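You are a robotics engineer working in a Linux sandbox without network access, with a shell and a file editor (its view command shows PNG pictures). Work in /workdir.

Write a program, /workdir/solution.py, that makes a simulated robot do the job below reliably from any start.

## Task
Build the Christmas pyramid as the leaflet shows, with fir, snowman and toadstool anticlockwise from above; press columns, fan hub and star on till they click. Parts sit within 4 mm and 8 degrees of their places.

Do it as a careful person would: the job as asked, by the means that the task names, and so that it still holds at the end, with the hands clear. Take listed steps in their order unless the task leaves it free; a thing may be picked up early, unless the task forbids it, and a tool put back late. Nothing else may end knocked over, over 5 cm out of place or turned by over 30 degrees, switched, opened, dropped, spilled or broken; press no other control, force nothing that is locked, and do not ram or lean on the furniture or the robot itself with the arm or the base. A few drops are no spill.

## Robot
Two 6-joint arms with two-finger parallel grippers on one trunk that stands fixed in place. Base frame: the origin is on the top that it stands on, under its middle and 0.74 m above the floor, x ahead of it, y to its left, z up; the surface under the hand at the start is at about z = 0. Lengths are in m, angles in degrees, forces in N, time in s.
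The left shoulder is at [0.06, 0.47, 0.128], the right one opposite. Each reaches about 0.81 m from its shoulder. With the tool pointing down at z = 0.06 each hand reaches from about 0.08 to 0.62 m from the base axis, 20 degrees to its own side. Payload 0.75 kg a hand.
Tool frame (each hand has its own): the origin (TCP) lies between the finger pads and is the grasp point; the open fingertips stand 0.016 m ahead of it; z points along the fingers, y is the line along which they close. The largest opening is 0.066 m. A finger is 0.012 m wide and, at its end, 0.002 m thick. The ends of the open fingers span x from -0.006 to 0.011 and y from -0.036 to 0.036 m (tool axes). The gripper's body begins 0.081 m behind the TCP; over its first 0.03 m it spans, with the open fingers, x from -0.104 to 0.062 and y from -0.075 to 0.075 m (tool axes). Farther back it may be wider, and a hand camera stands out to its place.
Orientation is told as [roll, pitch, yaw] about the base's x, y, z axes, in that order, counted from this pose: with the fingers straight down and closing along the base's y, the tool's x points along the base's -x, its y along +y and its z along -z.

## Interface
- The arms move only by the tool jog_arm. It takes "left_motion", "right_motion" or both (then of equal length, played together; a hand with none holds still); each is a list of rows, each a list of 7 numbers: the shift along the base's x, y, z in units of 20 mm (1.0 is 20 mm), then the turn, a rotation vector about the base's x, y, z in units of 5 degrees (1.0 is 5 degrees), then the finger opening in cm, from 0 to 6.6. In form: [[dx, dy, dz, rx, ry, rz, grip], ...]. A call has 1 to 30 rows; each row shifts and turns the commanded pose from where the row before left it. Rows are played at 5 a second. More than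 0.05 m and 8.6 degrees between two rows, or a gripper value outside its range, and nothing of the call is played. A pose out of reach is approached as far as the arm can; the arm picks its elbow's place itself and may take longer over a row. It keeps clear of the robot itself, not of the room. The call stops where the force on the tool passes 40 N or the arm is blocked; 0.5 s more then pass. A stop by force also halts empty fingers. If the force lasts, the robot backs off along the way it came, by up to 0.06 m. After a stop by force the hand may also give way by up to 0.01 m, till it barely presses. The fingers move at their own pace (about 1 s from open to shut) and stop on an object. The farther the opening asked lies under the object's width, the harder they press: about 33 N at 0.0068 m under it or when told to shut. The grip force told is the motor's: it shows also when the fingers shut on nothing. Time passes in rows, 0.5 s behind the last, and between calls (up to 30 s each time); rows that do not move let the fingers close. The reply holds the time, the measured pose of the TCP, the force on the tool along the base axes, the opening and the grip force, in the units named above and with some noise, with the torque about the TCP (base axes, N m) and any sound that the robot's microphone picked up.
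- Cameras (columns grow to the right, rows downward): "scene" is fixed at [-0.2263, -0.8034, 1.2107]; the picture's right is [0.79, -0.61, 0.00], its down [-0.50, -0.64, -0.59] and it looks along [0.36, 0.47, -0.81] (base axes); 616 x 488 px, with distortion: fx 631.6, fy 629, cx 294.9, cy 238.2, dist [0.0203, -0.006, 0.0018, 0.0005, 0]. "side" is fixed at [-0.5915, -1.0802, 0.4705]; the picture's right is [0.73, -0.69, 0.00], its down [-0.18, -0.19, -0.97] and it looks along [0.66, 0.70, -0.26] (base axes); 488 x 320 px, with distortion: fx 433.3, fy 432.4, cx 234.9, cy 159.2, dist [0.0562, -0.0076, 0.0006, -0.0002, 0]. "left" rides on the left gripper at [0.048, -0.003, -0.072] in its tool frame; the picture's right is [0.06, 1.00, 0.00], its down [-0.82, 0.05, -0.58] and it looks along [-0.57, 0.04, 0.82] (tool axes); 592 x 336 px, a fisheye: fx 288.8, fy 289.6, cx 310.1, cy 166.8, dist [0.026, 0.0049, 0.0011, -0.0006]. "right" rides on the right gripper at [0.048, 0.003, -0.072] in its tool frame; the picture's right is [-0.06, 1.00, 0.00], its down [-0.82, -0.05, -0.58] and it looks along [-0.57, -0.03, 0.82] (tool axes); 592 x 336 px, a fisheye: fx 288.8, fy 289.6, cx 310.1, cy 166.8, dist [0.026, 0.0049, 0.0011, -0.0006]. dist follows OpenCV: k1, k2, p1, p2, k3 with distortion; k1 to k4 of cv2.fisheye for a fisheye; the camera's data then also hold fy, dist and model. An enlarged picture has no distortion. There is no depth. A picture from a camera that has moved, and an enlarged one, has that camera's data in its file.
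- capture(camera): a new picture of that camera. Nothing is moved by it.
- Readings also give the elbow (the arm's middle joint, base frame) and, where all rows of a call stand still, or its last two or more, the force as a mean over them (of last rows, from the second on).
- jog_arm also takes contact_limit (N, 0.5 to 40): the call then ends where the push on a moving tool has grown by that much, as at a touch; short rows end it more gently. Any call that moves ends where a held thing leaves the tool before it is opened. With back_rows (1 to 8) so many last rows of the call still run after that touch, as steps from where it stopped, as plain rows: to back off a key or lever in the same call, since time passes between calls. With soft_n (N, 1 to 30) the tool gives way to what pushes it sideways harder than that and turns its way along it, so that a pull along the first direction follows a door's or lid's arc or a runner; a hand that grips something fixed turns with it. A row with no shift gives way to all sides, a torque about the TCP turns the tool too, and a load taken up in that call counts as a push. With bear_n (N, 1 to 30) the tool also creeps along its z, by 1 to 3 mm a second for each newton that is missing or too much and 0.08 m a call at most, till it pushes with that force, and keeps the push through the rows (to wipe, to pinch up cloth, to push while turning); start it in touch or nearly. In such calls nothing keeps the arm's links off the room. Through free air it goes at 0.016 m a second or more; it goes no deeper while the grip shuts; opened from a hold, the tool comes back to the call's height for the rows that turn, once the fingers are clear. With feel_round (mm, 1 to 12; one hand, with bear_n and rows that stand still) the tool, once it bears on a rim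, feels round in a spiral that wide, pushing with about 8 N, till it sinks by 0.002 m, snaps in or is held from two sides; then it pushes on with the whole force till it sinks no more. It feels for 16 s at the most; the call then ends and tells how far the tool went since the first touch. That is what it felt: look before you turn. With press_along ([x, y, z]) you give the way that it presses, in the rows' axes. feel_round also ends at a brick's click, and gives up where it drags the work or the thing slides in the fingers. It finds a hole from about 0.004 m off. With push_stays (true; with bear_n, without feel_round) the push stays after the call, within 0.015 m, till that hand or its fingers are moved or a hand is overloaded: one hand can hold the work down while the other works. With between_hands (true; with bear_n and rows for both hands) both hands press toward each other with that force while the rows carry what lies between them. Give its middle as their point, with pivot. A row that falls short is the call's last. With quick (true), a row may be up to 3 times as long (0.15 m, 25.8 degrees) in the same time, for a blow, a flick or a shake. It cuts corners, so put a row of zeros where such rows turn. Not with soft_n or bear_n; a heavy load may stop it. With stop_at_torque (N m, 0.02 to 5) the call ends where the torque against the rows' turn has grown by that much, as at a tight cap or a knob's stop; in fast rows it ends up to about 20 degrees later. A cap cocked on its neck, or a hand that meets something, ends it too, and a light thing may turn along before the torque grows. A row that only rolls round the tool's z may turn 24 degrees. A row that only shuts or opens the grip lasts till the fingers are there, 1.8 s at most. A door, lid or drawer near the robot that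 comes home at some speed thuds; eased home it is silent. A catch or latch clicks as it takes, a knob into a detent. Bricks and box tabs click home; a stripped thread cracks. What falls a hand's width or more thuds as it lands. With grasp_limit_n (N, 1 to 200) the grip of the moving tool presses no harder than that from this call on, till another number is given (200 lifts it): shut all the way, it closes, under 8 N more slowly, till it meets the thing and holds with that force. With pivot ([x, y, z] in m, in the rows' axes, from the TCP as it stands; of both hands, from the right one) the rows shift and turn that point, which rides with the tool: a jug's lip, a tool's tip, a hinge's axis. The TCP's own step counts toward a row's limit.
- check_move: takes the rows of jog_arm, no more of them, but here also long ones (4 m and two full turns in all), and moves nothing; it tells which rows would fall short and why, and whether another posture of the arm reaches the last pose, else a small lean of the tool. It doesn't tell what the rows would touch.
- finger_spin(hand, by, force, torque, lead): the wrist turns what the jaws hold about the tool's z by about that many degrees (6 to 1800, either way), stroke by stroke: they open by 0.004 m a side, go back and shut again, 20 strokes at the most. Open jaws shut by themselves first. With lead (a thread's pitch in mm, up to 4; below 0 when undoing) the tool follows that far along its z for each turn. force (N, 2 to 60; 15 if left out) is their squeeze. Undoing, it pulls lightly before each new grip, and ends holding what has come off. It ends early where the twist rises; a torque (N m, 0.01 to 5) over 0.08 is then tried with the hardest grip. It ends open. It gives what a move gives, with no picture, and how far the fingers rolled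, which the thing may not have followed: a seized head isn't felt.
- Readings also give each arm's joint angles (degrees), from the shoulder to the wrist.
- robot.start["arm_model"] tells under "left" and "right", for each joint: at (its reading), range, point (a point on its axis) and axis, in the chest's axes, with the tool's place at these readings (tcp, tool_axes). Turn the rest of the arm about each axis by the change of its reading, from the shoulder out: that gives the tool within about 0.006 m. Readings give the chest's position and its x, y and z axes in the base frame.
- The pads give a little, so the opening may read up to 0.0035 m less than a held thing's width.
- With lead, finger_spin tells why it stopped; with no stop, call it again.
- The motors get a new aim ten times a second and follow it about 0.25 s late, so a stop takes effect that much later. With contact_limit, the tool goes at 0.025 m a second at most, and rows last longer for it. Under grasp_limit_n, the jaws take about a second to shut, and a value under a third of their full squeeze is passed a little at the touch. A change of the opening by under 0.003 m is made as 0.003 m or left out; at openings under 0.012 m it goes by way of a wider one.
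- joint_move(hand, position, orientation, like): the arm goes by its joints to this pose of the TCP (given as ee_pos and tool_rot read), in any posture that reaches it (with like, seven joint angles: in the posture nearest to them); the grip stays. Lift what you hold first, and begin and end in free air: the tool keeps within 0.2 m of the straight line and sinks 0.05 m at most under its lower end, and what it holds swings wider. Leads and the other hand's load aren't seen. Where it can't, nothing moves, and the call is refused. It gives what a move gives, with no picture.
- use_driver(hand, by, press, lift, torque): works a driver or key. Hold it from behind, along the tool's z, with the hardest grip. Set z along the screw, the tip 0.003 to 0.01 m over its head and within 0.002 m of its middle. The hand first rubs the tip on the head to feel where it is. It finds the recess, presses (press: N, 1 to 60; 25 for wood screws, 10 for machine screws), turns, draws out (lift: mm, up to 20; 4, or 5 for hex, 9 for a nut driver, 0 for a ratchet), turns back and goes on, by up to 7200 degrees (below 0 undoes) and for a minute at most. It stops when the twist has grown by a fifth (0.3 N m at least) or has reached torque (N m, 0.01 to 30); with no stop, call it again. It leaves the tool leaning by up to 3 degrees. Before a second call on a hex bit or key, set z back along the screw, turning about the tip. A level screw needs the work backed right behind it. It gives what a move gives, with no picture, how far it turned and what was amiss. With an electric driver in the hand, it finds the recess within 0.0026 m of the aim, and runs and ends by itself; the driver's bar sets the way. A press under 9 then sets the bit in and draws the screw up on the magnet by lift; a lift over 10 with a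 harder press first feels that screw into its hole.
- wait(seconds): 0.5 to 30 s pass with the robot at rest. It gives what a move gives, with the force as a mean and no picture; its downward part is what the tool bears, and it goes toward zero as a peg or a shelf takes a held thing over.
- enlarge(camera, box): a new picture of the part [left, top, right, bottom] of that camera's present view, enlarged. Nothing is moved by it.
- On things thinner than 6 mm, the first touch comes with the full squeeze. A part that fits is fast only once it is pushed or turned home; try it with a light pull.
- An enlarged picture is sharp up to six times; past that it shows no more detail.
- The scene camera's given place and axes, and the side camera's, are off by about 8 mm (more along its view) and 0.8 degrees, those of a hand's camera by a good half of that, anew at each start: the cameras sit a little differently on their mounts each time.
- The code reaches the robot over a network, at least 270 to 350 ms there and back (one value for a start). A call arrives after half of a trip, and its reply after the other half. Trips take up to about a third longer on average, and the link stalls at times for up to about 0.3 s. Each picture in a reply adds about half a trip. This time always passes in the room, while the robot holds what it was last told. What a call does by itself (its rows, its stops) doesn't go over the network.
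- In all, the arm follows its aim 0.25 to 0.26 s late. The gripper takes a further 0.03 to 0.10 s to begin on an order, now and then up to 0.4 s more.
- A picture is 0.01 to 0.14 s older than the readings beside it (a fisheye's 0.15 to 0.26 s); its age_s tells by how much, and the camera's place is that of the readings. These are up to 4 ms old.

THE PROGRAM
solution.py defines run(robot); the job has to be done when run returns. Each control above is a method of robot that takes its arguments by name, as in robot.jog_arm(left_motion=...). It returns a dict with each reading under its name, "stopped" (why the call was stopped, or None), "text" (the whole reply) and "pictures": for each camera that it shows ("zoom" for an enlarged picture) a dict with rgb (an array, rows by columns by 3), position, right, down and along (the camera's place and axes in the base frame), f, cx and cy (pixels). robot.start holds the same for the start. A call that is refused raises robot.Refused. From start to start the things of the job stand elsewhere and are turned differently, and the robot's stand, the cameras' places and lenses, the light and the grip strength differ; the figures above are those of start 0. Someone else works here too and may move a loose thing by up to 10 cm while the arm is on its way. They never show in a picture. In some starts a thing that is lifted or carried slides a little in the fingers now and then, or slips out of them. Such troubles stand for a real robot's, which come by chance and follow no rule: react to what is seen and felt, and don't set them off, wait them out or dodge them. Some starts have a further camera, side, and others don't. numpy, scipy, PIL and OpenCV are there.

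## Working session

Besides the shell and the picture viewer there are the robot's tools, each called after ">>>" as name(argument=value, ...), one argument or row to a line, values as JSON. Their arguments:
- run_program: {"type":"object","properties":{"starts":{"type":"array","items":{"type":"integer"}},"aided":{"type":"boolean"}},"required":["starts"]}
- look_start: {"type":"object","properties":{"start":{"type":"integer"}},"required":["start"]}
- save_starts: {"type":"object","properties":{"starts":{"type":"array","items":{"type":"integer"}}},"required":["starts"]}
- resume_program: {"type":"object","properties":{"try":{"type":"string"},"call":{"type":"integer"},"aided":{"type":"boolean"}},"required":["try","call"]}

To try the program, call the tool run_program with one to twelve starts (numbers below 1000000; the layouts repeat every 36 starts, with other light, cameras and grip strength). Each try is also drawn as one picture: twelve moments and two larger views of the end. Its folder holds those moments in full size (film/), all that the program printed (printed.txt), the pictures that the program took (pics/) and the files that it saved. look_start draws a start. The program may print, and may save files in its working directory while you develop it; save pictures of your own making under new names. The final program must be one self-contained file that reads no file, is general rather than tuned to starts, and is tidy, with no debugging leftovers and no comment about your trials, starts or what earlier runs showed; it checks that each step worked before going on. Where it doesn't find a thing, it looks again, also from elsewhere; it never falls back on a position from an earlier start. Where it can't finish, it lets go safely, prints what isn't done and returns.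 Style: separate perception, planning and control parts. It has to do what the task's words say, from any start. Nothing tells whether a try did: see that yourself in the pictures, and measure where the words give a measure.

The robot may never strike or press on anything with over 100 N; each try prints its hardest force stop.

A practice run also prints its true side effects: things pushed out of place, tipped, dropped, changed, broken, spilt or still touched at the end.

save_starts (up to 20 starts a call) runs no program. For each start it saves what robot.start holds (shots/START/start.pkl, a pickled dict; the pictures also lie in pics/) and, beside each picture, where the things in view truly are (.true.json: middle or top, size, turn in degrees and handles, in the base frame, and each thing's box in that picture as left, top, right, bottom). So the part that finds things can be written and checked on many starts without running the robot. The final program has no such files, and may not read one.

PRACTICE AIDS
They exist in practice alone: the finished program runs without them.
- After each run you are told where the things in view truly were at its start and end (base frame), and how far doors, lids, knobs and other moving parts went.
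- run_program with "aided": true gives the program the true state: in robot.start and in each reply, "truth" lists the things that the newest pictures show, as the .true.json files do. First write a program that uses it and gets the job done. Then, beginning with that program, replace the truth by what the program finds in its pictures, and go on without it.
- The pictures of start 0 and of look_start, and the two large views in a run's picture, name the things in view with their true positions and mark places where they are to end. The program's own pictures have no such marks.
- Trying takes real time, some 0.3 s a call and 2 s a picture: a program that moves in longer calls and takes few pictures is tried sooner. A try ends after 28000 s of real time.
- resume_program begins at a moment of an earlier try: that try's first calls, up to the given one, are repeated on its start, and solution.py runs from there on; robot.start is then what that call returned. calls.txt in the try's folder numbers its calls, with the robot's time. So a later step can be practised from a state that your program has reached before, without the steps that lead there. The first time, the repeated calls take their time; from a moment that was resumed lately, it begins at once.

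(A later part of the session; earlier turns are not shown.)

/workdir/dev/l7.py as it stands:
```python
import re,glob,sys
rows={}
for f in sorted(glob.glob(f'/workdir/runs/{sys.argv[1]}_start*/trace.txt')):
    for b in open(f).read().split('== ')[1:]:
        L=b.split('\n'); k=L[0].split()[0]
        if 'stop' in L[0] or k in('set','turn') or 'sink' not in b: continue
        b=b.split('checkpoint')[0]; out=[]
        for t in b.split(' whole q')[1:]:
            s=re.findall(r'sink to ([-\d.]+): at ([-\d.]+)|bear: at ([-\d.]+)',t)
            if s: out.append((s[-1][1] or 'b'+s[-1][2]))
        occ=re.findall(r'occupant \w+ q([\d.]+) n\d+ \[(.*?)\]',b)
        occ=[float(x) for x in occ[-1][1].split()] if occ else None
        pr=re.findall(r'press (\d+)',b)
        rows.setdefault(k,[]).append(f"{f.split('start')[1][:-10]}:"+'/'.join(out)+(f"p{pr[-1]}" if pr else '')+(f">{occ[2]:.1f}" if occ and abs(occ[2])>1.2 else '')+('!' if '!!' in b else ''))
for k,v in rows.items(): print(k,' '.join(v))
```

```bash
cd /workdir; cat dev/harness.py; sed -n 60,202p src/30_shapes.py; cat dev/ed.py
```

```text
"""dev harness: records calls, guards wall clock"""
from eng import *
import eng
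T0=time.time()
import signal,threading
def guard(limit):
    def boom(*a): raise KeyboardInterrupt('wall clock')
    signal.signal(signal.SIGALRM,boom); signal.alarm(int(limit))
    t=threading.Timer(limit+45,lambda: os._exit(3)); t.daemon=True; t.start()
class Rec:
    def __init__(s,robot,limit=3000):
        s.rb=robot; s.start=robot.start; s.Refused=robot.Refused; s.log=[]; s.limit=limit; s.n=0; guard(limit)
    def __getattr__(s,name):
        f=getattr(s.rb,name)
        def call(**k):
            if time.time()-T0>s.limit: raise KeyboardInterrupt('wall clock')
            r=f(**k); s.n+=1
            s.log.append((name,k,{a:b for a,b in r.items() if a not in('pictures','truth')})); s.last=r
            return r
        return call
def packview(v,**k):
    return dict(png=cv2.imencode('.png',v.rgb)[1],f=float(v.lens.focal[0]),fy=float(v.lens.focal[1]),cx=float(v.lens.centre[0]),cy=float(v.lens.centre[1]),pose=v.pose,side=v.side,gap=v.gap,read_joints=v.read_joints,tool=v.tool,**k)
def unpackview(d,tint=(0,0,0)):
    v=View(dict(d,rgb=cv2.imdecode(d['png'],1)),d['pose'],tint); v.side=d['side']; v.gap=d['gap']; v.read_joints=d['read_joints']; v.tool=d['tool']; v.riders=finger_bodies(v.tool,v.gap); v.name=d.get('name'); return v
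class Fake:
    """kinematic stand-in for offline planning"""
    class Refused(Exception): pass
    def __init__(s,start):
        s.start=start; s.r={k:v for k,v in start.items() if k!='pictures'}; s.rows=0; s.calls=0
    def put(s,h,G):
        s.r=dict(s.r); s.r[h+'_ee_pos'],s.r[h+'_tool_rot']=tool_values(G)
    def joint_move(s,hand,position,orientation,like=None): s.put(hand,tool_pose(position,orientation)); return s.r
    def jog_arm(s,**k):
        s.calls+=1
        for h in('left','right'):
            if h+'_motion' in k:
                G=tool_pose(s.r[h+'_ee_pos'],s.r[h+'_tool_rot'])
                for r in k[h+'_motion']: G=tool_pose(*tool_values(nudged(G,np.r_[np.array(r[:3])*.02,np.array(r[3:6])*5*DEG]))); s.rows+=1
                s.put(h,G); s.r[h+'_finger_gap']=r[6]/100
        return s.r
def startof(n): return pickle.load(open(f'/workdir/shots/{n}/start.pkl','rb'))
def truthof(n):
    t={}
    for f in glob.glob(f'/workdir/shots/{n}/pics/*.true.json'):
        for x in json.load(open(f))['things']: t[(x['name'],tuple(x['centre']))]=x
    return list(t.values())
import io,traceback
class DEV: level=1; job=None; n=0; rb=None; base_calls=0; pics=True; stop=None; cps=0
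def _trace(text,level=0,view=None,kind=None,pose=None,scenery=()):
    t=max(a.reply.get('time_s',0) for a in DEV.job.bench.arms) if DEV.job else 0
    tag=''
    if view is not None and DEV.pics:
        DEV.n+=1; tag=f' [{DEV.n}]'; pickle.dump((packview(view),kind.name,pose,text),open(f'v{DEV.n:03d}.pkl','wb'))
    line=f"{t:5.0f} {text}{tag}"; open('trace.txt','a').write(line+'\n')
    if level<=DEV.level: print(line,flush=True)
def _desc(l):
    q=l.arm.chain.solve(l.place); t=np.arccos(-l.grip.pose[2,2])/DEG
    return f"{l.arm.side[0]} tilt{t:.0f}{'^' if l.place[2,0]>0 else 'v'} pt{(l.grip.point*1e3).round().tolist()} c{l.cost:.1f} e{q[2]/DEG:.0f}"
def _sounds(arm): return [l for l in arm.reply['text'].split('\n') if 'ound' in l or 'click' in l or 'hear' in l] or ''
def _objs():
    o={('k',v.name):v for v in vars(eng).values() if isinstance(v,Kind)}
    for k,gs in GRIPS.items(): o.update({('g',k.name,i):g for i,g in enumerate(gs)})
    return o
def dumpjob(job,f):
    ids={id(v):k for k,v in _objs().items()}; ids[id(job.bench.arms[0].robot)]=('robot',)
    class P(pickle.Pickler):
        def persistent_id(s,o): return ids.get(id(o))
    for a in job.bench.arms: a.reply={k:v for k,v in a.reply.items() if k not in('pictures','truth')}
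    P(open(f,'wb')).dump(job)
def loadjob(f,robot):
    o=_objs(); o[('robot',)]=robot
    class U(pickle.Unpickler):
        def persistent_load(s,p): return o[tuple(p)]
    j=U(open(f,'rb')).load()
    for a in j.bench.arms: a.tint=tuple(a.tint)
    return j
def _checkpoint(job,troubled=False):
    if job.steps is None: return
    n=DEV.base_calls+DEV.rb.n; job.troubled=troubled; dumpjob(job,f'cp{n}.pkl'); _trace(f'checkpoint {n} real {time.time()-T0:.0f} cpu {time.process_time():.0f}',0)
    DEV.cps+=1
    if DEV.stop and DEV.cps>DEV.stop: raise KeyboardInterrupt('enough')
eng.trace=_trace; eng.desc=_desc; eng.sounds=_sounds; eng.checkpoint=_checkpoint; eng.TW=TW=np.r_[[MM]*3,[DEG]*3]
def devrun(robot,limit,resume=None,stop=None,level=1,patch=None,setbacks=6):
    """resume: glob of checkpoint files; the one whose arms stand as robot.start says is used"""
    np.set_printoptions(precision=1,suppress=True,linewidth=170)
    global T0; T0=time.time()
    rb=Rec(robot,limit); DEV.rb=rb; DEV.stop=stop; DEV.level=level
    try:
        if resume:
            best=None
            for f in glob.glob('/workdir/runs/'+resume):
                j=loadjob(f,rb); d=sum(norm(np.subtract(a.reading('ee_pos'),robot.start[a.side+'_ee_pos'])) for a in j.bench.arms) if 'left_ee_pos' in robot.start else 0
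                if best is None or d<best[0]: best=(d,f,j)
            job=best[2]; DEV.base_calls=int(best[1].split('/cp')[1][:-4]); print('resumed',best[:2])
        else: job=Job(rb)
        DEV.job=job
        job.MOST_SETBACKS=setbacks
        if patch: patch(job)
        if getattr(job,'troubled',False): job.recover()
        job.run()
    except KeyboardInterrupt as e: print('stopped:',e)
    except Exception: print(traceback.format_exc(limit=-4)); print(rb.log[-1][2]['text'][:900] if rb.log else '')
    finally: pickle.dump(rb.log,open('log.pkl','wb')); print('calls',rb.n,'real',round(time.time()-T0),'cpu',round(time.process_time()))
def _keep(views):
    DEV.stock=getattr(DEV,'stock',0)+1; pickle.dump([packview(v) for v in views],open(f'stock{DEV.stock}.pkl','wb'))
eng.keepviews=_keep
    return [polar(radius, first + k * 120 * DEG, z) for k in range(3)]


def peg(radius, bottom, top, paint, at=(0, 0, 0)):
    return lathe([(0, bottom), (radius, bottom), (radius, top - 1), (radius - 0.9, top), (0, top)], paint, at, 14)


def ring(inner, outer, height, paint, at=(0, 0, 0)):
    return lathe([(inner, 0), (outer, 0), (outer, height), (inner, height)], paint, at, closed=True)


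def base_meshes():
    top = 24.3
    cup = [(0, top), (16.9, top), (16.9, 27.2), (10.1, 27.2), (10.1, 40), (7.04, 40), (7.04, 24.5), (0, 24.5)]
    return ([lathe([(0, 0), (100, 0), (105, 7), (105, 14.7), (100.26, top), (0, top)], BROWN, sides=60),
             lathe([(0, top), (12.9, top), (12.9, 28.1), (0, 28.1)], GOLD), peg(2.5, 28.1, 45, STEEL)]
            + [peg(3.9, top, 36.8, WOOD, at) for at in thirds(68.5)]
            + [lathe(cup, [GOLD] * 5 + [HOLLOW] * 2, at) for at in thirds(83.41, first=60 * DEG)])


def turntable_meshes():
    spindle = [(0, 7.2), (8.87, 7.2), (8.87, 23.3), (6.47, 28.6), (6.47, 92.9), (3.87, 97.3),
               (3, 97.3), (3, 133.5), (1.7, 135), (0, 135)]
    return ([lathe([(0, 0), (51.66, 0), (51.66, 6.5), (51.17, 7.2), (0, 7.2)], [RED] * 3 + [WHITE], sides=48),
             lathe(spindle, [WOOD] * 6 + [STEEL] * 3, sides=18)]
            + [peg(2.9, 7.2, 17.3, WOOD, at) for at in thirds(34)])


def yoke_meshes():
    return ([ring(3.83, 14.27, 10.7, GREEN)] + [ring(4.45, 11.58, 10.7, GREEN, at) for at in thirds(68.6)]
            + [block(10, 60.6, -6.6, 6.6, 0.3, 10.3, GREEN, upright((0, 0, 0), k * 120 * DEG)) for k in range(3)])


def hub_meshes():
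    sockets = [upright((0, 0, 0), k * 60 * DEG) for k in range(6)]
    return ([lathe([(0, 0), (28.65, 0), (28.65, 19.86), (27.71, 21), (0, 21)], RED, sides=36), peg(3.5, 21, 30.8, WOOD)]
            + [block(12.91, 25.68, -5.2, 5.2, 20, 21.02, HOLLOW, socket) for socket in sockets])


def vane_meshes():
    half = [(25.9, 9.95), (71, 22.05), (76.7, 21.2), (81, 18.2), (87.7, 7.7)]
    blade = half + [(89.3, 0)] + [(x, -y) for x, y in half[::-1]]
    return [block(-5, 31.5, -4.9, 4.9, 0, 12, WOOD), block(-5, 5, -4, 4, -16, 0, WOOD),
            loft([[(x, y, z) for x, y in blade] for z in (-1.25, 1.25)], WOOD, frame(rot(EX * 30 * DEG), (0, 0, 6)))]


def star_meshes():
    collar = [(0, 12), (3.73, 12), (3.73, 1), (4.73, 0), (8.95, 0), (8.95, 13.15), (5.1, 17.7), (3.5, 29), (0, 29)]
    angles, radii = np.arange(10) * 36 * DEG, np.tile([18.88, 8.78], 5)
    rims = [np.c_[radii * np.sin(angles), np.full(10, y), 33.73 + radii * np.cos(angles)] for y in (-2.28, 2.28)]
    return [lathe(collar, [HOLLOW] * 2 + [GOLD] * 6), Mesh([(0, -5, 33.73)] + rims + [(0, 5, 33.73)], GOLD)]


def rack_meshes():
    return [block(-79, 79, -54, 54, 0, 18.5, PALE)]


def tray_meshes():
    return [block(-32, 32, -99.5, 99.5, 0, 30, PALE)] + [
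        block(x - 5.7, x + 5.7, y - 4.6, y + 4.6, 29.8, 30.02, HOLLOW) for x in (-19.5, 19.5) for y in (-69.7, 0, 69.7)]


def leaflet_meshes():
    outline = [(0, 0), (142, 266), (146, 264), (200, 0)]
    return [loft([[(x, y, z) for x, z in outline] for y in (-210, 210)], WHITE)]


BASE = Kind("base", base_meshes(), 3, BROWN)
TURNTABLE = Kind("turntable", turntable_meshes(), 3, WHITE)
FIR = Kind("fir", [lathe([(0, 0), (8.83, 0), (8.83, 12.85), (13.87, 12.85), (6.27, 26.76), (10.88, 26.76),
                          (4.38, 39.65), (7.88, 39.65), (1, 54.5), (0, 54.5)], [HOLLOW] * 2 + [GREEN] * 7)], 0, GREEN)
SNOWMAN = Kind("snowman", [lathe([(0, 0), (10.2, 0), (13.44, 11.06), (11.63, 19.5), (8.92, 24.84), (8.9, 26.77),
                                  (9.36, 31.66), (7.2, 39.25), (10.86, 39.25), (10.86, 40.7), (6.9, 40.7),
                                  (6.9, 51.64), (0, 51.64)], [WHITE] * 4 + [RED] + [WHITE] * 2 + [BLACK] * 5)], 0, WHITE)
TOADSTOOL = Kind("toadstool", [lathe([(0, 0), (9.09, 0), (8.86, 12), (6.11, 24.8), (13.9, 24.8), (13.9, 28.5), (12.4, 32.5),
                                      (10.6, 36), (7.5, 38.7), (3.8, 40.6), (0, 41)], [WHITE] * 3 + [RED] * 7)], 0, RED)
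COLUMN = Kind("column", [lathe([(0, 0), (10.87, 0), (10.87, 15.9), (6.9, 20.25), (9.23, 24.86), (6.9, 29.76),
                                (9.04, 47.6), (6.94, 78), (9.19, 82.76), (6.94, 87.73), (9.9, 91.87), (9.9, 104.8),
                                (3.9, 104.8), (3.9, 115.9), (2.2, 118), (0, 118)],
                               [WOOD] * 3 + [RED] * 2 + [WOOD] * 2 + [RED] * 2 + [WOOD] * 6, sides=20)], 0, WOOD)
TAPER = Kind("taper", [lathe([(0, 0), (6.87, 0), (6.87, 59.5), (1.95, 67.4), (0, 67.4)], RED, sides=20)], 0, RED)
YOKE = Kind("yoke", yoke_meshes(), 3, GREEN)
HUB = Kind("hub", hub_meshes(), 6, RED)
VANE = Kind("vane", vane_meshes(), 1, WOOD, usual_down=(0.2, 0.6, -0.77))
STAR = Kind("star", star_meshes(), 2, GOLD, usual_down=(0, -1, 0.15))
RACK = Kind("rack", rack_meshes(), 2, PALE)
TRAY = Kind("tray", tray_meshes(), 2, PALE)
LEAFLET = Kind("leaflet", leaflet_meshes(), 1, WHITE)

SLOTS = {COLUMN: [upright(np.array([x, y, 18.5]) * MM) for x in (-55, 0, 55) for y in (-28, 28)],
         TAPER: [upright(np.array([x, y, 6.0]) * MM) for x in (-55, 0, 55) for y in (-28, 28)],
         VANE: [upright(np.array([side * 19.5, y, 30.5]) * MM, (1 - side) * 90 * DEG)
                for y in (-69.7, 0, 69.7) for side in (-1, 1)]}

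HOLDERS = {COLUMN: RACK, TAPER: RACK, VANE: TRAY}
KIT = {RACK: 1, TRAY: 1, TURNTABLE: 1, YOKE: 1, HUB: 1, COLUMN: 3, TAPER: 3, VANE: 6, STAR: 1, TOADSTOOL: 1, FIR: 1,
       SNOWMAN: 1}

WIDEST = 0.066

# The gripper as six-sided pieces in the tool's frame; a finger's y counts from its inner tip.
FINGER_RINGS = [oblong(-1.2, 9, 0, 1.9, 16.3), oblong(-17, 18.6, 4, 20.5, -30), oblong(-28, 28, 5, 26, -50),
                oblong(-24, 24, 5, 26, -75)]
FINGER = [np.vstack(pair) * MM for pair in zip(FINGER_RINGS, FINGER_RINGS[1:])]
PALM = [np.vstack([oblong(x0, x1, -y, y, z0), oblong(x0, x1, -y, y, z1)]) * MM for x0, x1, y, z0, z1 in
        [(-23, 23, 78, -104, -71), (37, 67, 14, -97, -67), (-108, 40, 28, -144, -90), (-38, 38, 38, -230, -100)]]
FINGER_MESHES = {side: [loft([ring * [1, side, 1] for ring in FINGER_RINGS], BLACK)] for side in (1, -1)}


def finger_bodies(tool, gap):
    """Both fingers as bodies that can hide things from a camera."""
    return [(meshes, tool @ frame(None, EY * side * gap / 2)) for side, meshes in FINGER_MESHES.items()]


class Thing:
    """A thing at the pose where it was last seen, and the parts that have been fitted to it."""

    def __init__(self, kind, pose, quality=1.0):
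        self.kind, self.pose, self.quality, self.fitted = kind, pose, quality, []

    def move_to(self, pose):
        for part in self.fitted:
            part.move_to(pose @ inverse(self.pose) @ part.pose)
        self.pose = pose

    @property
    def family(self):
        return [self] + [member for part in self.fitted for member in part.family]

    @property
    def assembly(self):
        """The meshes of the thing and of all that is fitted to it, in its own frame."""
        return [mesh.moved(inverse(self.pose) @ member.pose) for member in self.family for mesh in member.kind.meshes]

    @property
    def body(self):
        return self.kind.meshes, self.pose

    @property
    def middle(self):
        return apply(self.pose, self.kind.middle)


def sub(f,a,b):
    f='/workdir/src/'+f; s=open(f).read(); assert s.count(a)==1,(f,a,s.count(a)); open(f,'w').write(s.replace(a,b))
def between(f,a,b,new):
    f='/workdir/src/'+f; s=open(f).read(); i=s.index(a); j=s.index(b,i) if b else len(s); open(f,'w').write(s[:i]+new+s[j:])
```

```bash
cd /workdir/runs; for k in 44 45 46 47 48 49 50 53; do echo "--- $k"; grep -E '!!' 032_start$k/trace.txt | cut -c1-130; tail -1 032_start$k/trace.txt | cut -c1-100; done; cd ..; python3 dev/l7.py 032 | tail -40 | cut -c1-200
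```

```text
--- 44
  235 !! the turntable is not between the fingers | None
  333 !! the turntable is not between the fingers | None
  436 !! the turntable is not between the fingers | None
  544 !! the turntable is not between the fingers | None
  655 !! the turntable is not between the fingers | None
  762 !! the turntable is not between the fingers | None
  944 !! the turntable is not between the fingers | None
  946 gap 4.8 of 12.9 force 33.3
--- 45
 1515 !! no star can be brought to its place | None
 1725 !! no star can be brought to its place | None
 1811 !! no star can be brought to its place | None
 1893 !! no star can be brought to its place | None
 2100 !! no star can be brought to its place | None
 2186 !! no star can be brought to its place | None
 2399 !! no star can be brought to its place | None
 2399 !! no star can be brought to its place | None
--- 46
 1409 !! the vane is not where it was | None
 1590 !! the vane has been moved | None
 1720 !! the vane has been moved | None
 2088 checkpoint 823 real 2643 cpu 96
--- 47
  500 !! the vane is not between the fingers | None
  638 !! the vane is not between the fingers | None
 1213 !! the taper does not go into its place | None
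 2016 !! the star is not between the fingers | None
 2118 !! the star is not between the fingers | None
 2226 !! the star is not between the fingers | None
 2337 !! the left arm was stopped: stopped in row 5 (left hand): the held thing left the tool; the commanded pose is now the measu
 2342 gap 0.0 of 22.2 force 25.7
--- 48
  282 !! the right arm was stopped: out of reach | None
  285 !! the right arm was stopped: out of reach | None
  288 !! the right arm was stopped: out of reach | None
  290 !! the right arm was stopped: out of reach | None
  293 !! the right arm was stopped: out of reach | None
  296 !! the right arm was stopped: out of reach | None
  299 !! the right arm was stopped: out of reach | None
  305 see toadstool q0.66 0.66 n282 [ 0.3  0.6 -1.7  0.1 -1.2 -2.2] [10]
--- 49
  612 !! the left arm was stopped: stopped in row 4 (left hand): the held thing left the tool; the commanded pose is now the measu
 1516 !! the vane does not go into its place | None
 1986 !! the vane is not seen to be home | None
 2278 checkpoint 863 real 2878 cpu 105
--- 50
 1608 !! the left arm was stopped: stopped in row 4 (left hand): the held thing left the tool; the commanded pose is now the measu
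 1717 !! the left arm was stopped: stopped in row 7 (left hand): the held thing left the tool; the commanded pose is now the measu
 1851 !! the star is not between the fingers | None
 2050 checkpoint 793 real 2511 cpu 90
--- 53
  945 !! the right arm was stopped: stopped in row 7 (right hand): the held thing left the tool; the commanded pose is now the mea
 1544 !! the vane is not where it was | None
 1869 !! the vane is not where it was | None
 2136 !! no vane can be brought to its place | None
 2424 !! no vane can be brought to its place | None
 2625 stock [('rack', 0.91), ('tray', 0.77)] missing ['vane', 'star']
turntable 45:-0.5 46:-0.8 47:-0.6 48:-0.1 49:0.2 50:-1.1 53:-0.7
snowman 45:b8.6/1.9 46:1.7 47:1.3 49:1.1 50:0.9 53:1.8>1.4
toadstool 45:0.8 46:0.1>-2.3 47:b4.5/0.6 49:0.4>-2.2 50:b-0.6 53:b8.6/b9.7/b9.4/1.2
fir 45:0.7 46:-0.1>-1.4 47:b2.1>-1.4 49:0.1 50:1.4>-1.3 53:0.7
column 45:0.2p23 45:0.5p23 45:0.4p23 46:b11.6/-0.2p23 46:-0.4p23 46:-0.1p23 47:0.3p23 47:0.3p23 47:b11.5/-0.4p23 49:0.5p23 49:0.6p23 49:0.3p23 50:b11.3/b11.3/-0.2p23 50:0.4p23 50:-0.0p23 53:0.7p23 53:
taper 45:-0.3 45:-0.1>-1.6 45:-0.2>-1.7 46:b9.7/1.4 46:b9.8/-0.6 46:-0.5 47:0.3>-1.4 47:0.8>-2.4 47:b11.5/b14.9/b15.4/b14.9/b15.0/b11.1/b15.1! 47:0.2 49:-0.1 49:0.4 49:b14.7/0.1 50:-0.0>-1.6 50:b14.2/
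yoke 45:b10.0/0.2 46:b8.8/0.3 47:b9.5/b10.7/b9.9/0.8 49:b2.8 50:-0.3 53:-0.3
hub 45:0.9p28 46:0.7p28 47:1.8p28 49:b13.7/b2.5p28 50:1.3p28 53:b1.2p28
vane 45:0.3 45:b15.2/0.4 45:0.2 45:1.1 45:b15.5/0.7>1.4 45:b16.1/b14.9/b16.8/b15.0/-0.8 46:1.2 46:0.7 46:0.3>1.3 46:0.9 46:b14.6/b16.0/b2.0 46:-0.3 46:1.4 46:-0.3>1.6 47:0.1 47:0.6 47:0.9 47:0.5 47:0.
star 46:0.6p28 49:-0.6p23>-1.4 50:1.8p23
```

```bash
cd /workdir/runs; n=$(grep -n '!!' 032_start53/trace.txt | head -1 | cut -d: -f1); sed -n "$((n-45)),$((n+4))p" 032_start53/trace.txt | grep -v land | cut -c1-170
```

```text
  834 gap 12.9 of 13.7 force 25.2
  834 see taper q0.70 0.70 n196 [-0.7 -0.3  0.4 -0.   0.5  0.7] [68]
  834 whole q0.78 n210 [ 0.6  1.7 -1.1  0.   0.  -1.3]
  834 confirm base q0.89 n292 [ 0.   0.1 -0.2  0.   0.   0.1] [69]
  857 sink to 11.2: at 14.1 off [-0.1 -1. ] F[-4.4, -10.3, -1.9] 
  860 sink to 5.2: at 6.0 off [-0.4 -0.4] F[-0.2, 0.9, -2.5] 
  862 sink to -1.0: at 0.7 off [-0.3  0.2] F[0.3, 2.1, -0.6] 
  872 whole q0.80 n435 [-0.6  0.4 -1.6  0.   0.  -0.2]
  872 confirm base q0.85 n350 [-0.1  0.  -0.1  0.   0.   0. ] [70]
  872 occupant taper q0.99 n70 [ 0.1 -0.1  0.  -0.1  0.   0.2] [71]
  872 checkpoint 325 real 1065 cpu 56
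  872 == taper r tilt10v pt[0.0, 0.0, 48.0] c0.2 e68  at [ 396.  -454.8    5.6]
  882 see taper q0.89 0.91 n84 [-1.6  0.6 -0.   0.1 -0.  -0.3] [72]
  887 see taper q0.82 0.77 n231 [ 0.7 -0.   1.2  0.1  0.   2.1] [73]
  887 pad miss [-0.7 -0.2 -0.4]
  888 gap 12.9 of 13.7 force 25.5
  891 gap 12.9 of 13.7 force 25.2
  896 gap 12.9 of 13.7 force 24.5
  896 see taper q0.71 0.72 n189 [-0.5 -0.   0.8  0.5  1.2  0.6] [74]
  896 whole q0.65 n195 [ 0.9  0.5 -0.4 -0.   0.   0.1]
  896 confirm base q0.66 n298 [-0.1 -0.  -0.4 -0.  -0.   0. ] [75]
  910 sink to 11.2: at 14.3 off [0.3 0.4] F[-0.7, -2.2, 1.4] 
  912  bear: at 12.1 F[-1.0, -0.8, 2.0] 
  915 sink to 5.2: at 6.4 off [-1.  -1.1] F[-4.7, -4.9, -2.6] 
  917 sink to -1.0: at -0.2 off [-0.2 -0.4] F[4.9, 6.6, 0.7] 
  927 whole q0.70 n372 [ 0.4 -0.5 -0.9 -0.   0.   0. ]
  927 confirm base q0.60 n325 [-0.1 -0.2 -0.1 -0.  -0.   0. ] [76]
  927 occupant taper q0.92 n82 [ 0.2  0.1 -0.7 -1.5 -0.1 -2.5] [77]
  927 checkpoint 347 real 1134 cpu 58
  927 == yoke r tilt20v pt[26.0, 0.0, 8.0] c1.4 e70  at [ 358.5 -200.2    0.2]
  932 see yoke q0.90 0.90 n233 [-0.8  2.1 -0.  -0.3 -0.3  0.1] [78]
  937 see yoke q0.85 0.83 n447 [-0.1  0.3 -0.5 -0.1 -0.2 -0.1] [79]
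  937 pad miss [-0.  -1.4  1.6]
  939 gap 12.9 of 13.2 force 24.8
  942 gap 12.9 of 13.2 force 24.5
  945 !! the right arm was stopped: stopped in row 7 (right hand): the held thing left the tool; the commanded pose is now the measured one | stopped in row 7 (right hand
  945 checkpoint 354 real 1155 cpu 58
 1021 base anew q0.79 0.79 [-1.  -1.  -0.   0.2  0.1  0.7]
 1025 whole q0.85 n407 [ 0.1  0.3 -0.7 -0.  -0.   0.5]
 1025 confirm base q0.87 n372 [-0.2  0.   0.2  0.   0.   0. ] [80]
```

```bash
cd /workdir/runs; n=$(grep -n '!!' 032_start53/trace.txt | sed -n 2p | cut -d: -f1); sed -n "$((n-62)),$((n+1))p" 032_start53/trace.txt | grep -v -E 'land|whole|gap' | cut -c1-130; cd ..; python3 dev/l7.py 032 | grep ^vane | fold -w 200
```

```text
 1411 see vane q0.77 0.76 n389 [-0.3  0.1 -0.   0.8  1.9 -0.1] [124]
 1411 confirm hub q0.70 n152 [-0.2 -0.3 -0.   0.  -0.   0.5] [125]
 1425 sink to 11.5: at 16.8 off [1.9 2.5] F[-0.8, 1.8, 1.4] 
 1427  bear: at 16.5 F[2.7, -2.0, 4.9] 
 1430 see vane q0.77 0.77 n391 [-0.2  0.   0.   0.6  1.8  0.1] [126]
 1430 confirm hub q0.71 n147 [-0.1 -0.2 -0.2  0.  -0.   0.8] [127]
 1436 sink to 11.5: at 11.2 off [-1.6  1.5] F[-5.1, 5.6, -4.4] 
 1439 sink to 5.5: at 7.1 off [-0.3  0. ] F[3.3, -4.2, 1.4] 
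 1441 sink to -1.0: at 1.9 off [-1.4  1. ] F[-2.6, 2.3, -0.4] 
 1451 confirm hub q0.78 n208 [ 0.3 -0.1 -0.1  0.   0.  -0.2] [128]
 1451 occupant vane q0.93 n262 [ 0.2  1.2  2.4 -2.3 -1.   0.4] [129]
 1451 checkpoint 555 real 1880 cpu 73
 1451 == vane l tilt20v pt[10.0, 0.0, 8.0] c3.1 e57  at [350.2 418.   15.7]
 1459 see vane q0.77 0.76 n307 [ 1.9  2.3  0.6 -1.2 -1.7 -0.6] [130]
 1463 see vane q0.69 0.65 n719 [ 0.1  0.5 -0.2  0.5  0.  -0. ] [131]
 1463 pad miss [-0.4  1.2  2.3]
 1474 see vane q0.75 0.76 n423 [-0.8  0.1  0.8  0.8  1.5  0.5] [132]
 1474 confirm hub q0.60 n73 [ 0.2 -0.3 -0.1 -0.   0.  -1.7] [133]
 1484 sink to 11.5: at 14.6 off [-0.9  0. ] F[-2.8, 9.2, -5.0] 
 1486  bear: at 13.9 F[1.8, -6.9, 3.4] 
 1489 sink to 5.5: at 6.9 off [-0.9 -0.9] F[-0.6, 2.0, -1.2] 
 1491 sink to -1.0: at 2.9 off [-0.7 -1. ] F[-0.4, 0.5, 1.3] 
 1493  bear: at 2.8 F[2.2, -5.1, 4.3] 
 1504 confirm hub q0.68 n181 [-0.5  0.   0.2  0.   0.   0. ] [134]
 1504 occupant vane q0.91 n279 [-0.   0.3  0.6  0.8 -1.2 -0.1] [135]
 1504 checkpoint 576 real 1963 cpu 75
 1504 == vane l tilt30v pt[15.0, 0.0, 7.0] c3.5 e57  at [183.1 175.3  16. ]
 1508 see vane q0.78 0.79 n285 [ 0.4 -0.  -0.1  0.9 -1.5  0.1] [136]
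 1513 see vane q0.74 0.71 n655 [-0.3 -0.6 -0.7 -0.2 -0.1  0.2] [137]
 1513 pad miss [-0.1  0.1  1.5]
 1524 see vane q0.68 0.70 n224 [-1.  -0.4  0.6 -0.5  4.7  0.4] [138]
 1524 confirm hub q0.78 n252 [ 0.3  0.1 -0.4 -0.   0.  -0.1] [139]
 1534 sink to 11.5: at 13.7 off [ 0.2 -0.2] F[3.3, -7.9, 2.6] 
 1537 sink to 5.5: at 7.1 off [-0.3 -0.1] F[-0.4, 1.7, 0.1] 
 1539 sink to -1.0: at 3.9 off [ 1.2 -0.9] F[2.9, -6.0, 5.1] 
 1541  bear: at 3.4 F[-0.6, -0.5, 3.6] 
 1544 see vane q0.31 0.31 n245 [ 0.4  0.2 -0.1  0.2  2.7 -0.3] [140]
 1544 !! the vane is not where it was | None
 1544 checkpoint 592 real 2034 cpu 76
vane 45:0.3 45:b15.2/0.4 45:0.2 45:1.1 45:b15.5/0.7>1.4 45:b16.1/b14.9/b16.8/b15.0/-0.8 46:1.2 46:0.7 46:0.3>1.3 46:0.9 46:b14.6/b16.0/b2.0 46:-0.3 46:1.4 46:-0.3>1.6 47:0.1 47:0.6 47:0.9 47:0.5 47:0.
1 47:-0.0 49:-0.1 49:b15.6/b15.7/b15.3/b16.3/b16.0/b16.4/b15.2! 49:-0.4 49:0.4 49:-0.7 49:b17.5/b19.9/b16.8/b18.8/b16.6/b17.6/-0.7>3.8! 49:b15.2/0.5>1.4 49:0.3 50:-0.6 50:-0.2 50:b16.3/b16.3/b18.0/1.0
 50:-0.2 50:0.8 50:-0.2 53:0.5 53:1.5 53:1.1 53:b16.3/b16.6/b16.5/b16.5/1.9>2.4 53:b2.8 53:b3.4!
```

```bash
cd /workdir; cat src/58_calibration.py | sed -n 1,60p; sed -n 1,58p src/30_shapes.py; cat dev/q3.py; cat dev/q2.py
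```

```text
# ----------------------------------------------------------------------------
# Perception: what an arm's readings and its camera's told place are off by
# ----------------------------------------------------------------------------

class Calibration:
    """Joint offsets and camera mount, found from sightings of one thing that stands on the table."""

    DOUBT = np.r_[np.array([1.5, 1.5, 1.5, 3, 3, 3]) * DEG, np.full(3, 4.5 * MM), np.full(3, 0.5 * DEG),
                  0.03, 0.03, 0.3 * MM, 0.05 * DEG, 0.05 * DEG, 0.2]
    NOISE = np.diag(np.r_[np.full(3, 0.15 * MM), np.full(3, 0.08 * DEG)] ** 2)

    def __init__(self, chain, told_mount):
        self.chain, self.told_mount = chain, told_mount
        self.errors = np.zeros(18)
        self.information = np.diag(self.DOUBT ** -2.0)
        self.sightings, self.anchor, self.waist = [], np.eye(4), 0.0

    @property
    def offsets(self):
        return self.errors[:6] + np.eye(6)[0] * self.waist

    @property
    def mount(self):
        return nudged(self.told_mount, self.errors[6:12])

    @property
    def target(self):
        return nudged(self.anchor, self.errors[12:])

    def camera(self, read_joints):
        return self.chain.forward(read_joints + self.offsets) @ self.mount

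    def rates(self, read_joints):
        """How the target's pose, as the camera has it, changes with each error (base axes)."""
        axes, points, tool = self.chain.links(read_joints + self.offsets)
        origin, turn = self.target[:3, 3], tool[:3, :3]
        eye = apply(tool, self.mount[:3, 3])
        return np.vstack([-np.c_[np.cross(axes, origin - points), axes], -np.c_[turn.T, np.zeros((3, 3))],
                          -np.c_[np.cross(turn.T, origin - eye), turn.T], np.eye(6)]).T

    def doubt(self, read_joints):
        """Covariance of where the target will be seen from this posture."""
        rates = self.rates(read_joints)
        return rates @ np.linalg.solve(self.information, rates.T)

    def gain(self, read_joints):
        """How much a sighting from this posture would tell."""
        return np.linalg.slogdet(4 * self.NOISE + self.doubt(read_joints))[1]

    def restart(self, pose):
        """Take a target that stands near this pose, and forget the sightings so far."""
        self.sightings, self.anchor = [], upright(pose[:3, 3] * [1, 1, 0], heading(pose))
        self.errors[12:] = 0

    def add(self, read_joints, camera, fit):
        """Take in one more sighting; returns how far each is off, in its own standard deviations."""
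        weight = np.linalg.inv(np.linalg.inv(fit.information + spread(0.1, 30)) + self.NOISE)
        self.sightings.append((read_joints, inverse(camera) @ fit.pose, weight))
        for _ in range(6):
            self.information, pull, misses = np.diag(self.DOUBT ** -2.0), -self.errors / self.DOUBT ** 2, []

def surface_points(meshes, spacing):
    """Points on the skin of a body, about that far apart."""
    found = []
    for mesh in meshes:
        corners = mesh.verts[mesh.faces]
        longest = np.linalg.norm(corners - np.roll(corners, 1, 1), axis=2).max(1)
        steps = np.ceil(longest / spacing).astype(int)
        for count in np.unique(steps):
            shares = [(i, j, count - i - j) for i in range(count + 1) for j in range(count + 1 - i)]
            found.append((np.array(shares) / count @ corners[steps == count]).reshape(-1, 3))
    points = np.vstack(found)
    points = points[np.argsort(-np.linalg.norm(points - points.mean(0), axis=1))]
    cells = np.floor(points / spacing + 0.5).astype(int) @ [1, 1000, 1000000]
    return points[np.unique(cells, return_index=True)[1]]


class Kind:
    """A sort of thing: its shape, its symmetry about z (0 for round) and its telling paint."""

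    def __init__(self, name, meshes, folds, paint, usual_down=-EZ):
        self.name, self.meshes, self.folds, self.paint = name, meshes, folds, paint
        self.verts = np.vstack([mesh.verts for mesh in meshes])
        low, high = self.verts.min(0), self.verts.max(0)
        self.box = np.vstack([oblong(low[0], high[0], low[1], high[1], z) for z in (low[2], high[2])])
        self.middle = (low + high) / 2
        self.radius = np.linalg.norm(self.verts - self.middle, axis=1).max()
        self.usual_down = unit(usual_down)

    @cached_property
    def fine(self):
        return surface_points(self.meshes, max(2 * MM, self.radius / 30))

    @cached_property
    def coarse(self):
        return surface_points(self.meshes, max(8 * MM, self.radius / 14))

    @cached_property
    def rests(self):
        """The poses in which it lies still on the plane z = 0, the usual one first."""
        corners = np.vstack([mesh.verts[mesh.faces] for mesh in self.meshes])
        centre = np.average(corners.sum(1) / 4, 0, np.linalg.det(corners))
        hull = ConvexHull(self.verts - centre)
        downs = []
        for plane in hull.equations[np.argsort(hull.equations[:, :3] @ -self.usual_down)]:
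            down = plane[:3]
            tipped = unit(down + [turn_between(EZ, down) @ polar(0.14, k * 30 * DEG) for k in range(12)])
            apart = [min(angle_between(rot(EZ * turn) @ down, other) for turn in self.turns) for other in downs]
            if (hull.points @ tipped.T).max(0).min() > -plane[3] - 0.05 * MM and min(apart, default=9) > 25 * DEG:
                downs.append(down)
        return [frame(turn_between(down, -EZ), EZ * (self.verts @ down).max()) for down in downs]

    @property
    def turns(self):
        """The turns about its z that leave it as it was."""
        return np.linspace(0, 2 * np.pi, self.folds or 24, endpoint=False)


"""offline: plan the whole job with teleports"""
from harness import *
from q2 import plan_view
K={v.name:v for v in vars(eng).values() if isinstance(v,Kind)}
OUT=[]
eng.trace=lambda text,*a,**k: None
def scene(n):
    job=Job(Fake(startof(n))); B=job.bench
    B.things=[Thing(K[k],p,q) for k,p,q in pickle.load(open(f'det_{n}.pkl','rb'))]; B.floor=0; B.working=B.arms[0]
    for a in B.arms: a.robot.put(a.side,a.chain.forward(B.parked(a))); a.reply=a.robot.r
    job.steps=leaflet_steps(B.base); return job
def short(l): return eng.desc(l).replace(' tilt','').split(' pt')[0]+('R' if l.grip.rough else '')+f"c{l.cost:.0f}"
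def teleport(job,only=None):
    out=[]
    for _ in range(60):
        if not job.step: break
        seats=[s for s in job.step if s.part is None]; kind=seats[0].kind
        if only and kind not in only:
            p=job.bench.loose(kind)[0]; p.pose=seats[0].pose; job.fill(seats[0],p); continue
        t=time.time()
        try: part,leg,goal=job.next_move(); kind=part.kind
        except Setback as e: out.append(f'FAIL {kind.name}'); plan_view(job); dumpjob(job,'/tmp/fail.pkl'); break
        dt=time.time()-t; dt=f'({dt:.0f}s)' if dt>3 else ''
        if goal.turn: r=job.bench.rotor; r.move_to(r.pose@upright((0,0,0),goal.turn)); out.append(f'turn{goal.turn/DEG:.0f}{dt}'); continue
        part.pose=spun_to_suit(goal.pose,kind,leg.place@inverse(inverse(part.pose)@leg.pick))
        out.append(f"{kind.name[:2]}{'' if goal.seat else '*'}:{short(leg)}{dt}")
        if goal.seat: job.fill(goal.seat,part)
    return out
if __name__=='__main__':
    0 and print({k.name:(len(g),sum(x.rough for x in g)) for k,g in GRIPS.items()}, sorted({(round(g.width*1e3,1),g.point[0]) for g in GRIPS[VANE]}))
    for n in map(int,sys.argv[1:]): print(n,' '.join(teleport(scene(n))),flush=True)
from harness import *
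class RB: pass
eng.trace=lambda text,*a,**k: print('   ',text)
np.set_printoptions(precision=1,suppress=True)
def plan_view(job,hands=(),out='/tmp/a.png'):
    im=np.full((800,1300,3),255,np.uint8); P=lambda p:(int(650-p[1]*1000),int(750-p[0]*1000))
    for b in job.bench.stand: cv2.circle(im,P(b),int(b[3]*1000),(200,200,200),1)
    for t in job.bench.things:
        for m in t.kind.meshes:
            v=apply(t.pose,m.verts); cv2.polylines(im,[cv2.convexHull(np.array([P(p) for p in v]))],True,(0,0,0),1)
        cv2.putText(im,t.kind.name[:4],P(t.middle),0,.35,(255,0,0))
    for h,tool in hands:
        for piece in apply(tool,h.corners).reshape(-1,8,3): cv2.polylines(im,[cv2.convexHull(np.array([P(p) for p in piece]))],True,(0,0,255),1)
    cv2.imwrite(out,im)
if __name__=='__main__':
    job=loadjob(f'/workdir/runs/{sys.argv[1]}.pkl',RB()); b=job.bench; plan_view(job)
    seats=[s for s in job.step if s.part is None]; kind=seats[0].kind
    t=time.time(); goals,ends=job.endings(seats,[]); print('endings',time.time()-t)
    def census(h):
        n0=np.isfinite(h.least).sum(); good=[]
        for p,g in zip(*np.nonzero(np.isfinite(h.least))):
            for _ in range(30):
                if np.isinf(h.least[p,g]) or h.settled(p,g): break
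            if np.isfinite(h.least[p,g]): good.append((round(float(h.least[p,g]),1),int(p),int(g)))
        return n0,len(good),sorted(good)[:12]
    for part in b.loose(kind):
        print(part.middle*1e3,heading(part.pose)/DEG)
        for h in job.holds(kind,[part.pose],lift_of(kind),[part]): print(' start',h.arm.side,census(h))
    print([round(g.turn/DEG) for g in goals])
    for h in ends: print(' end',h.arm.side,census(h))
```

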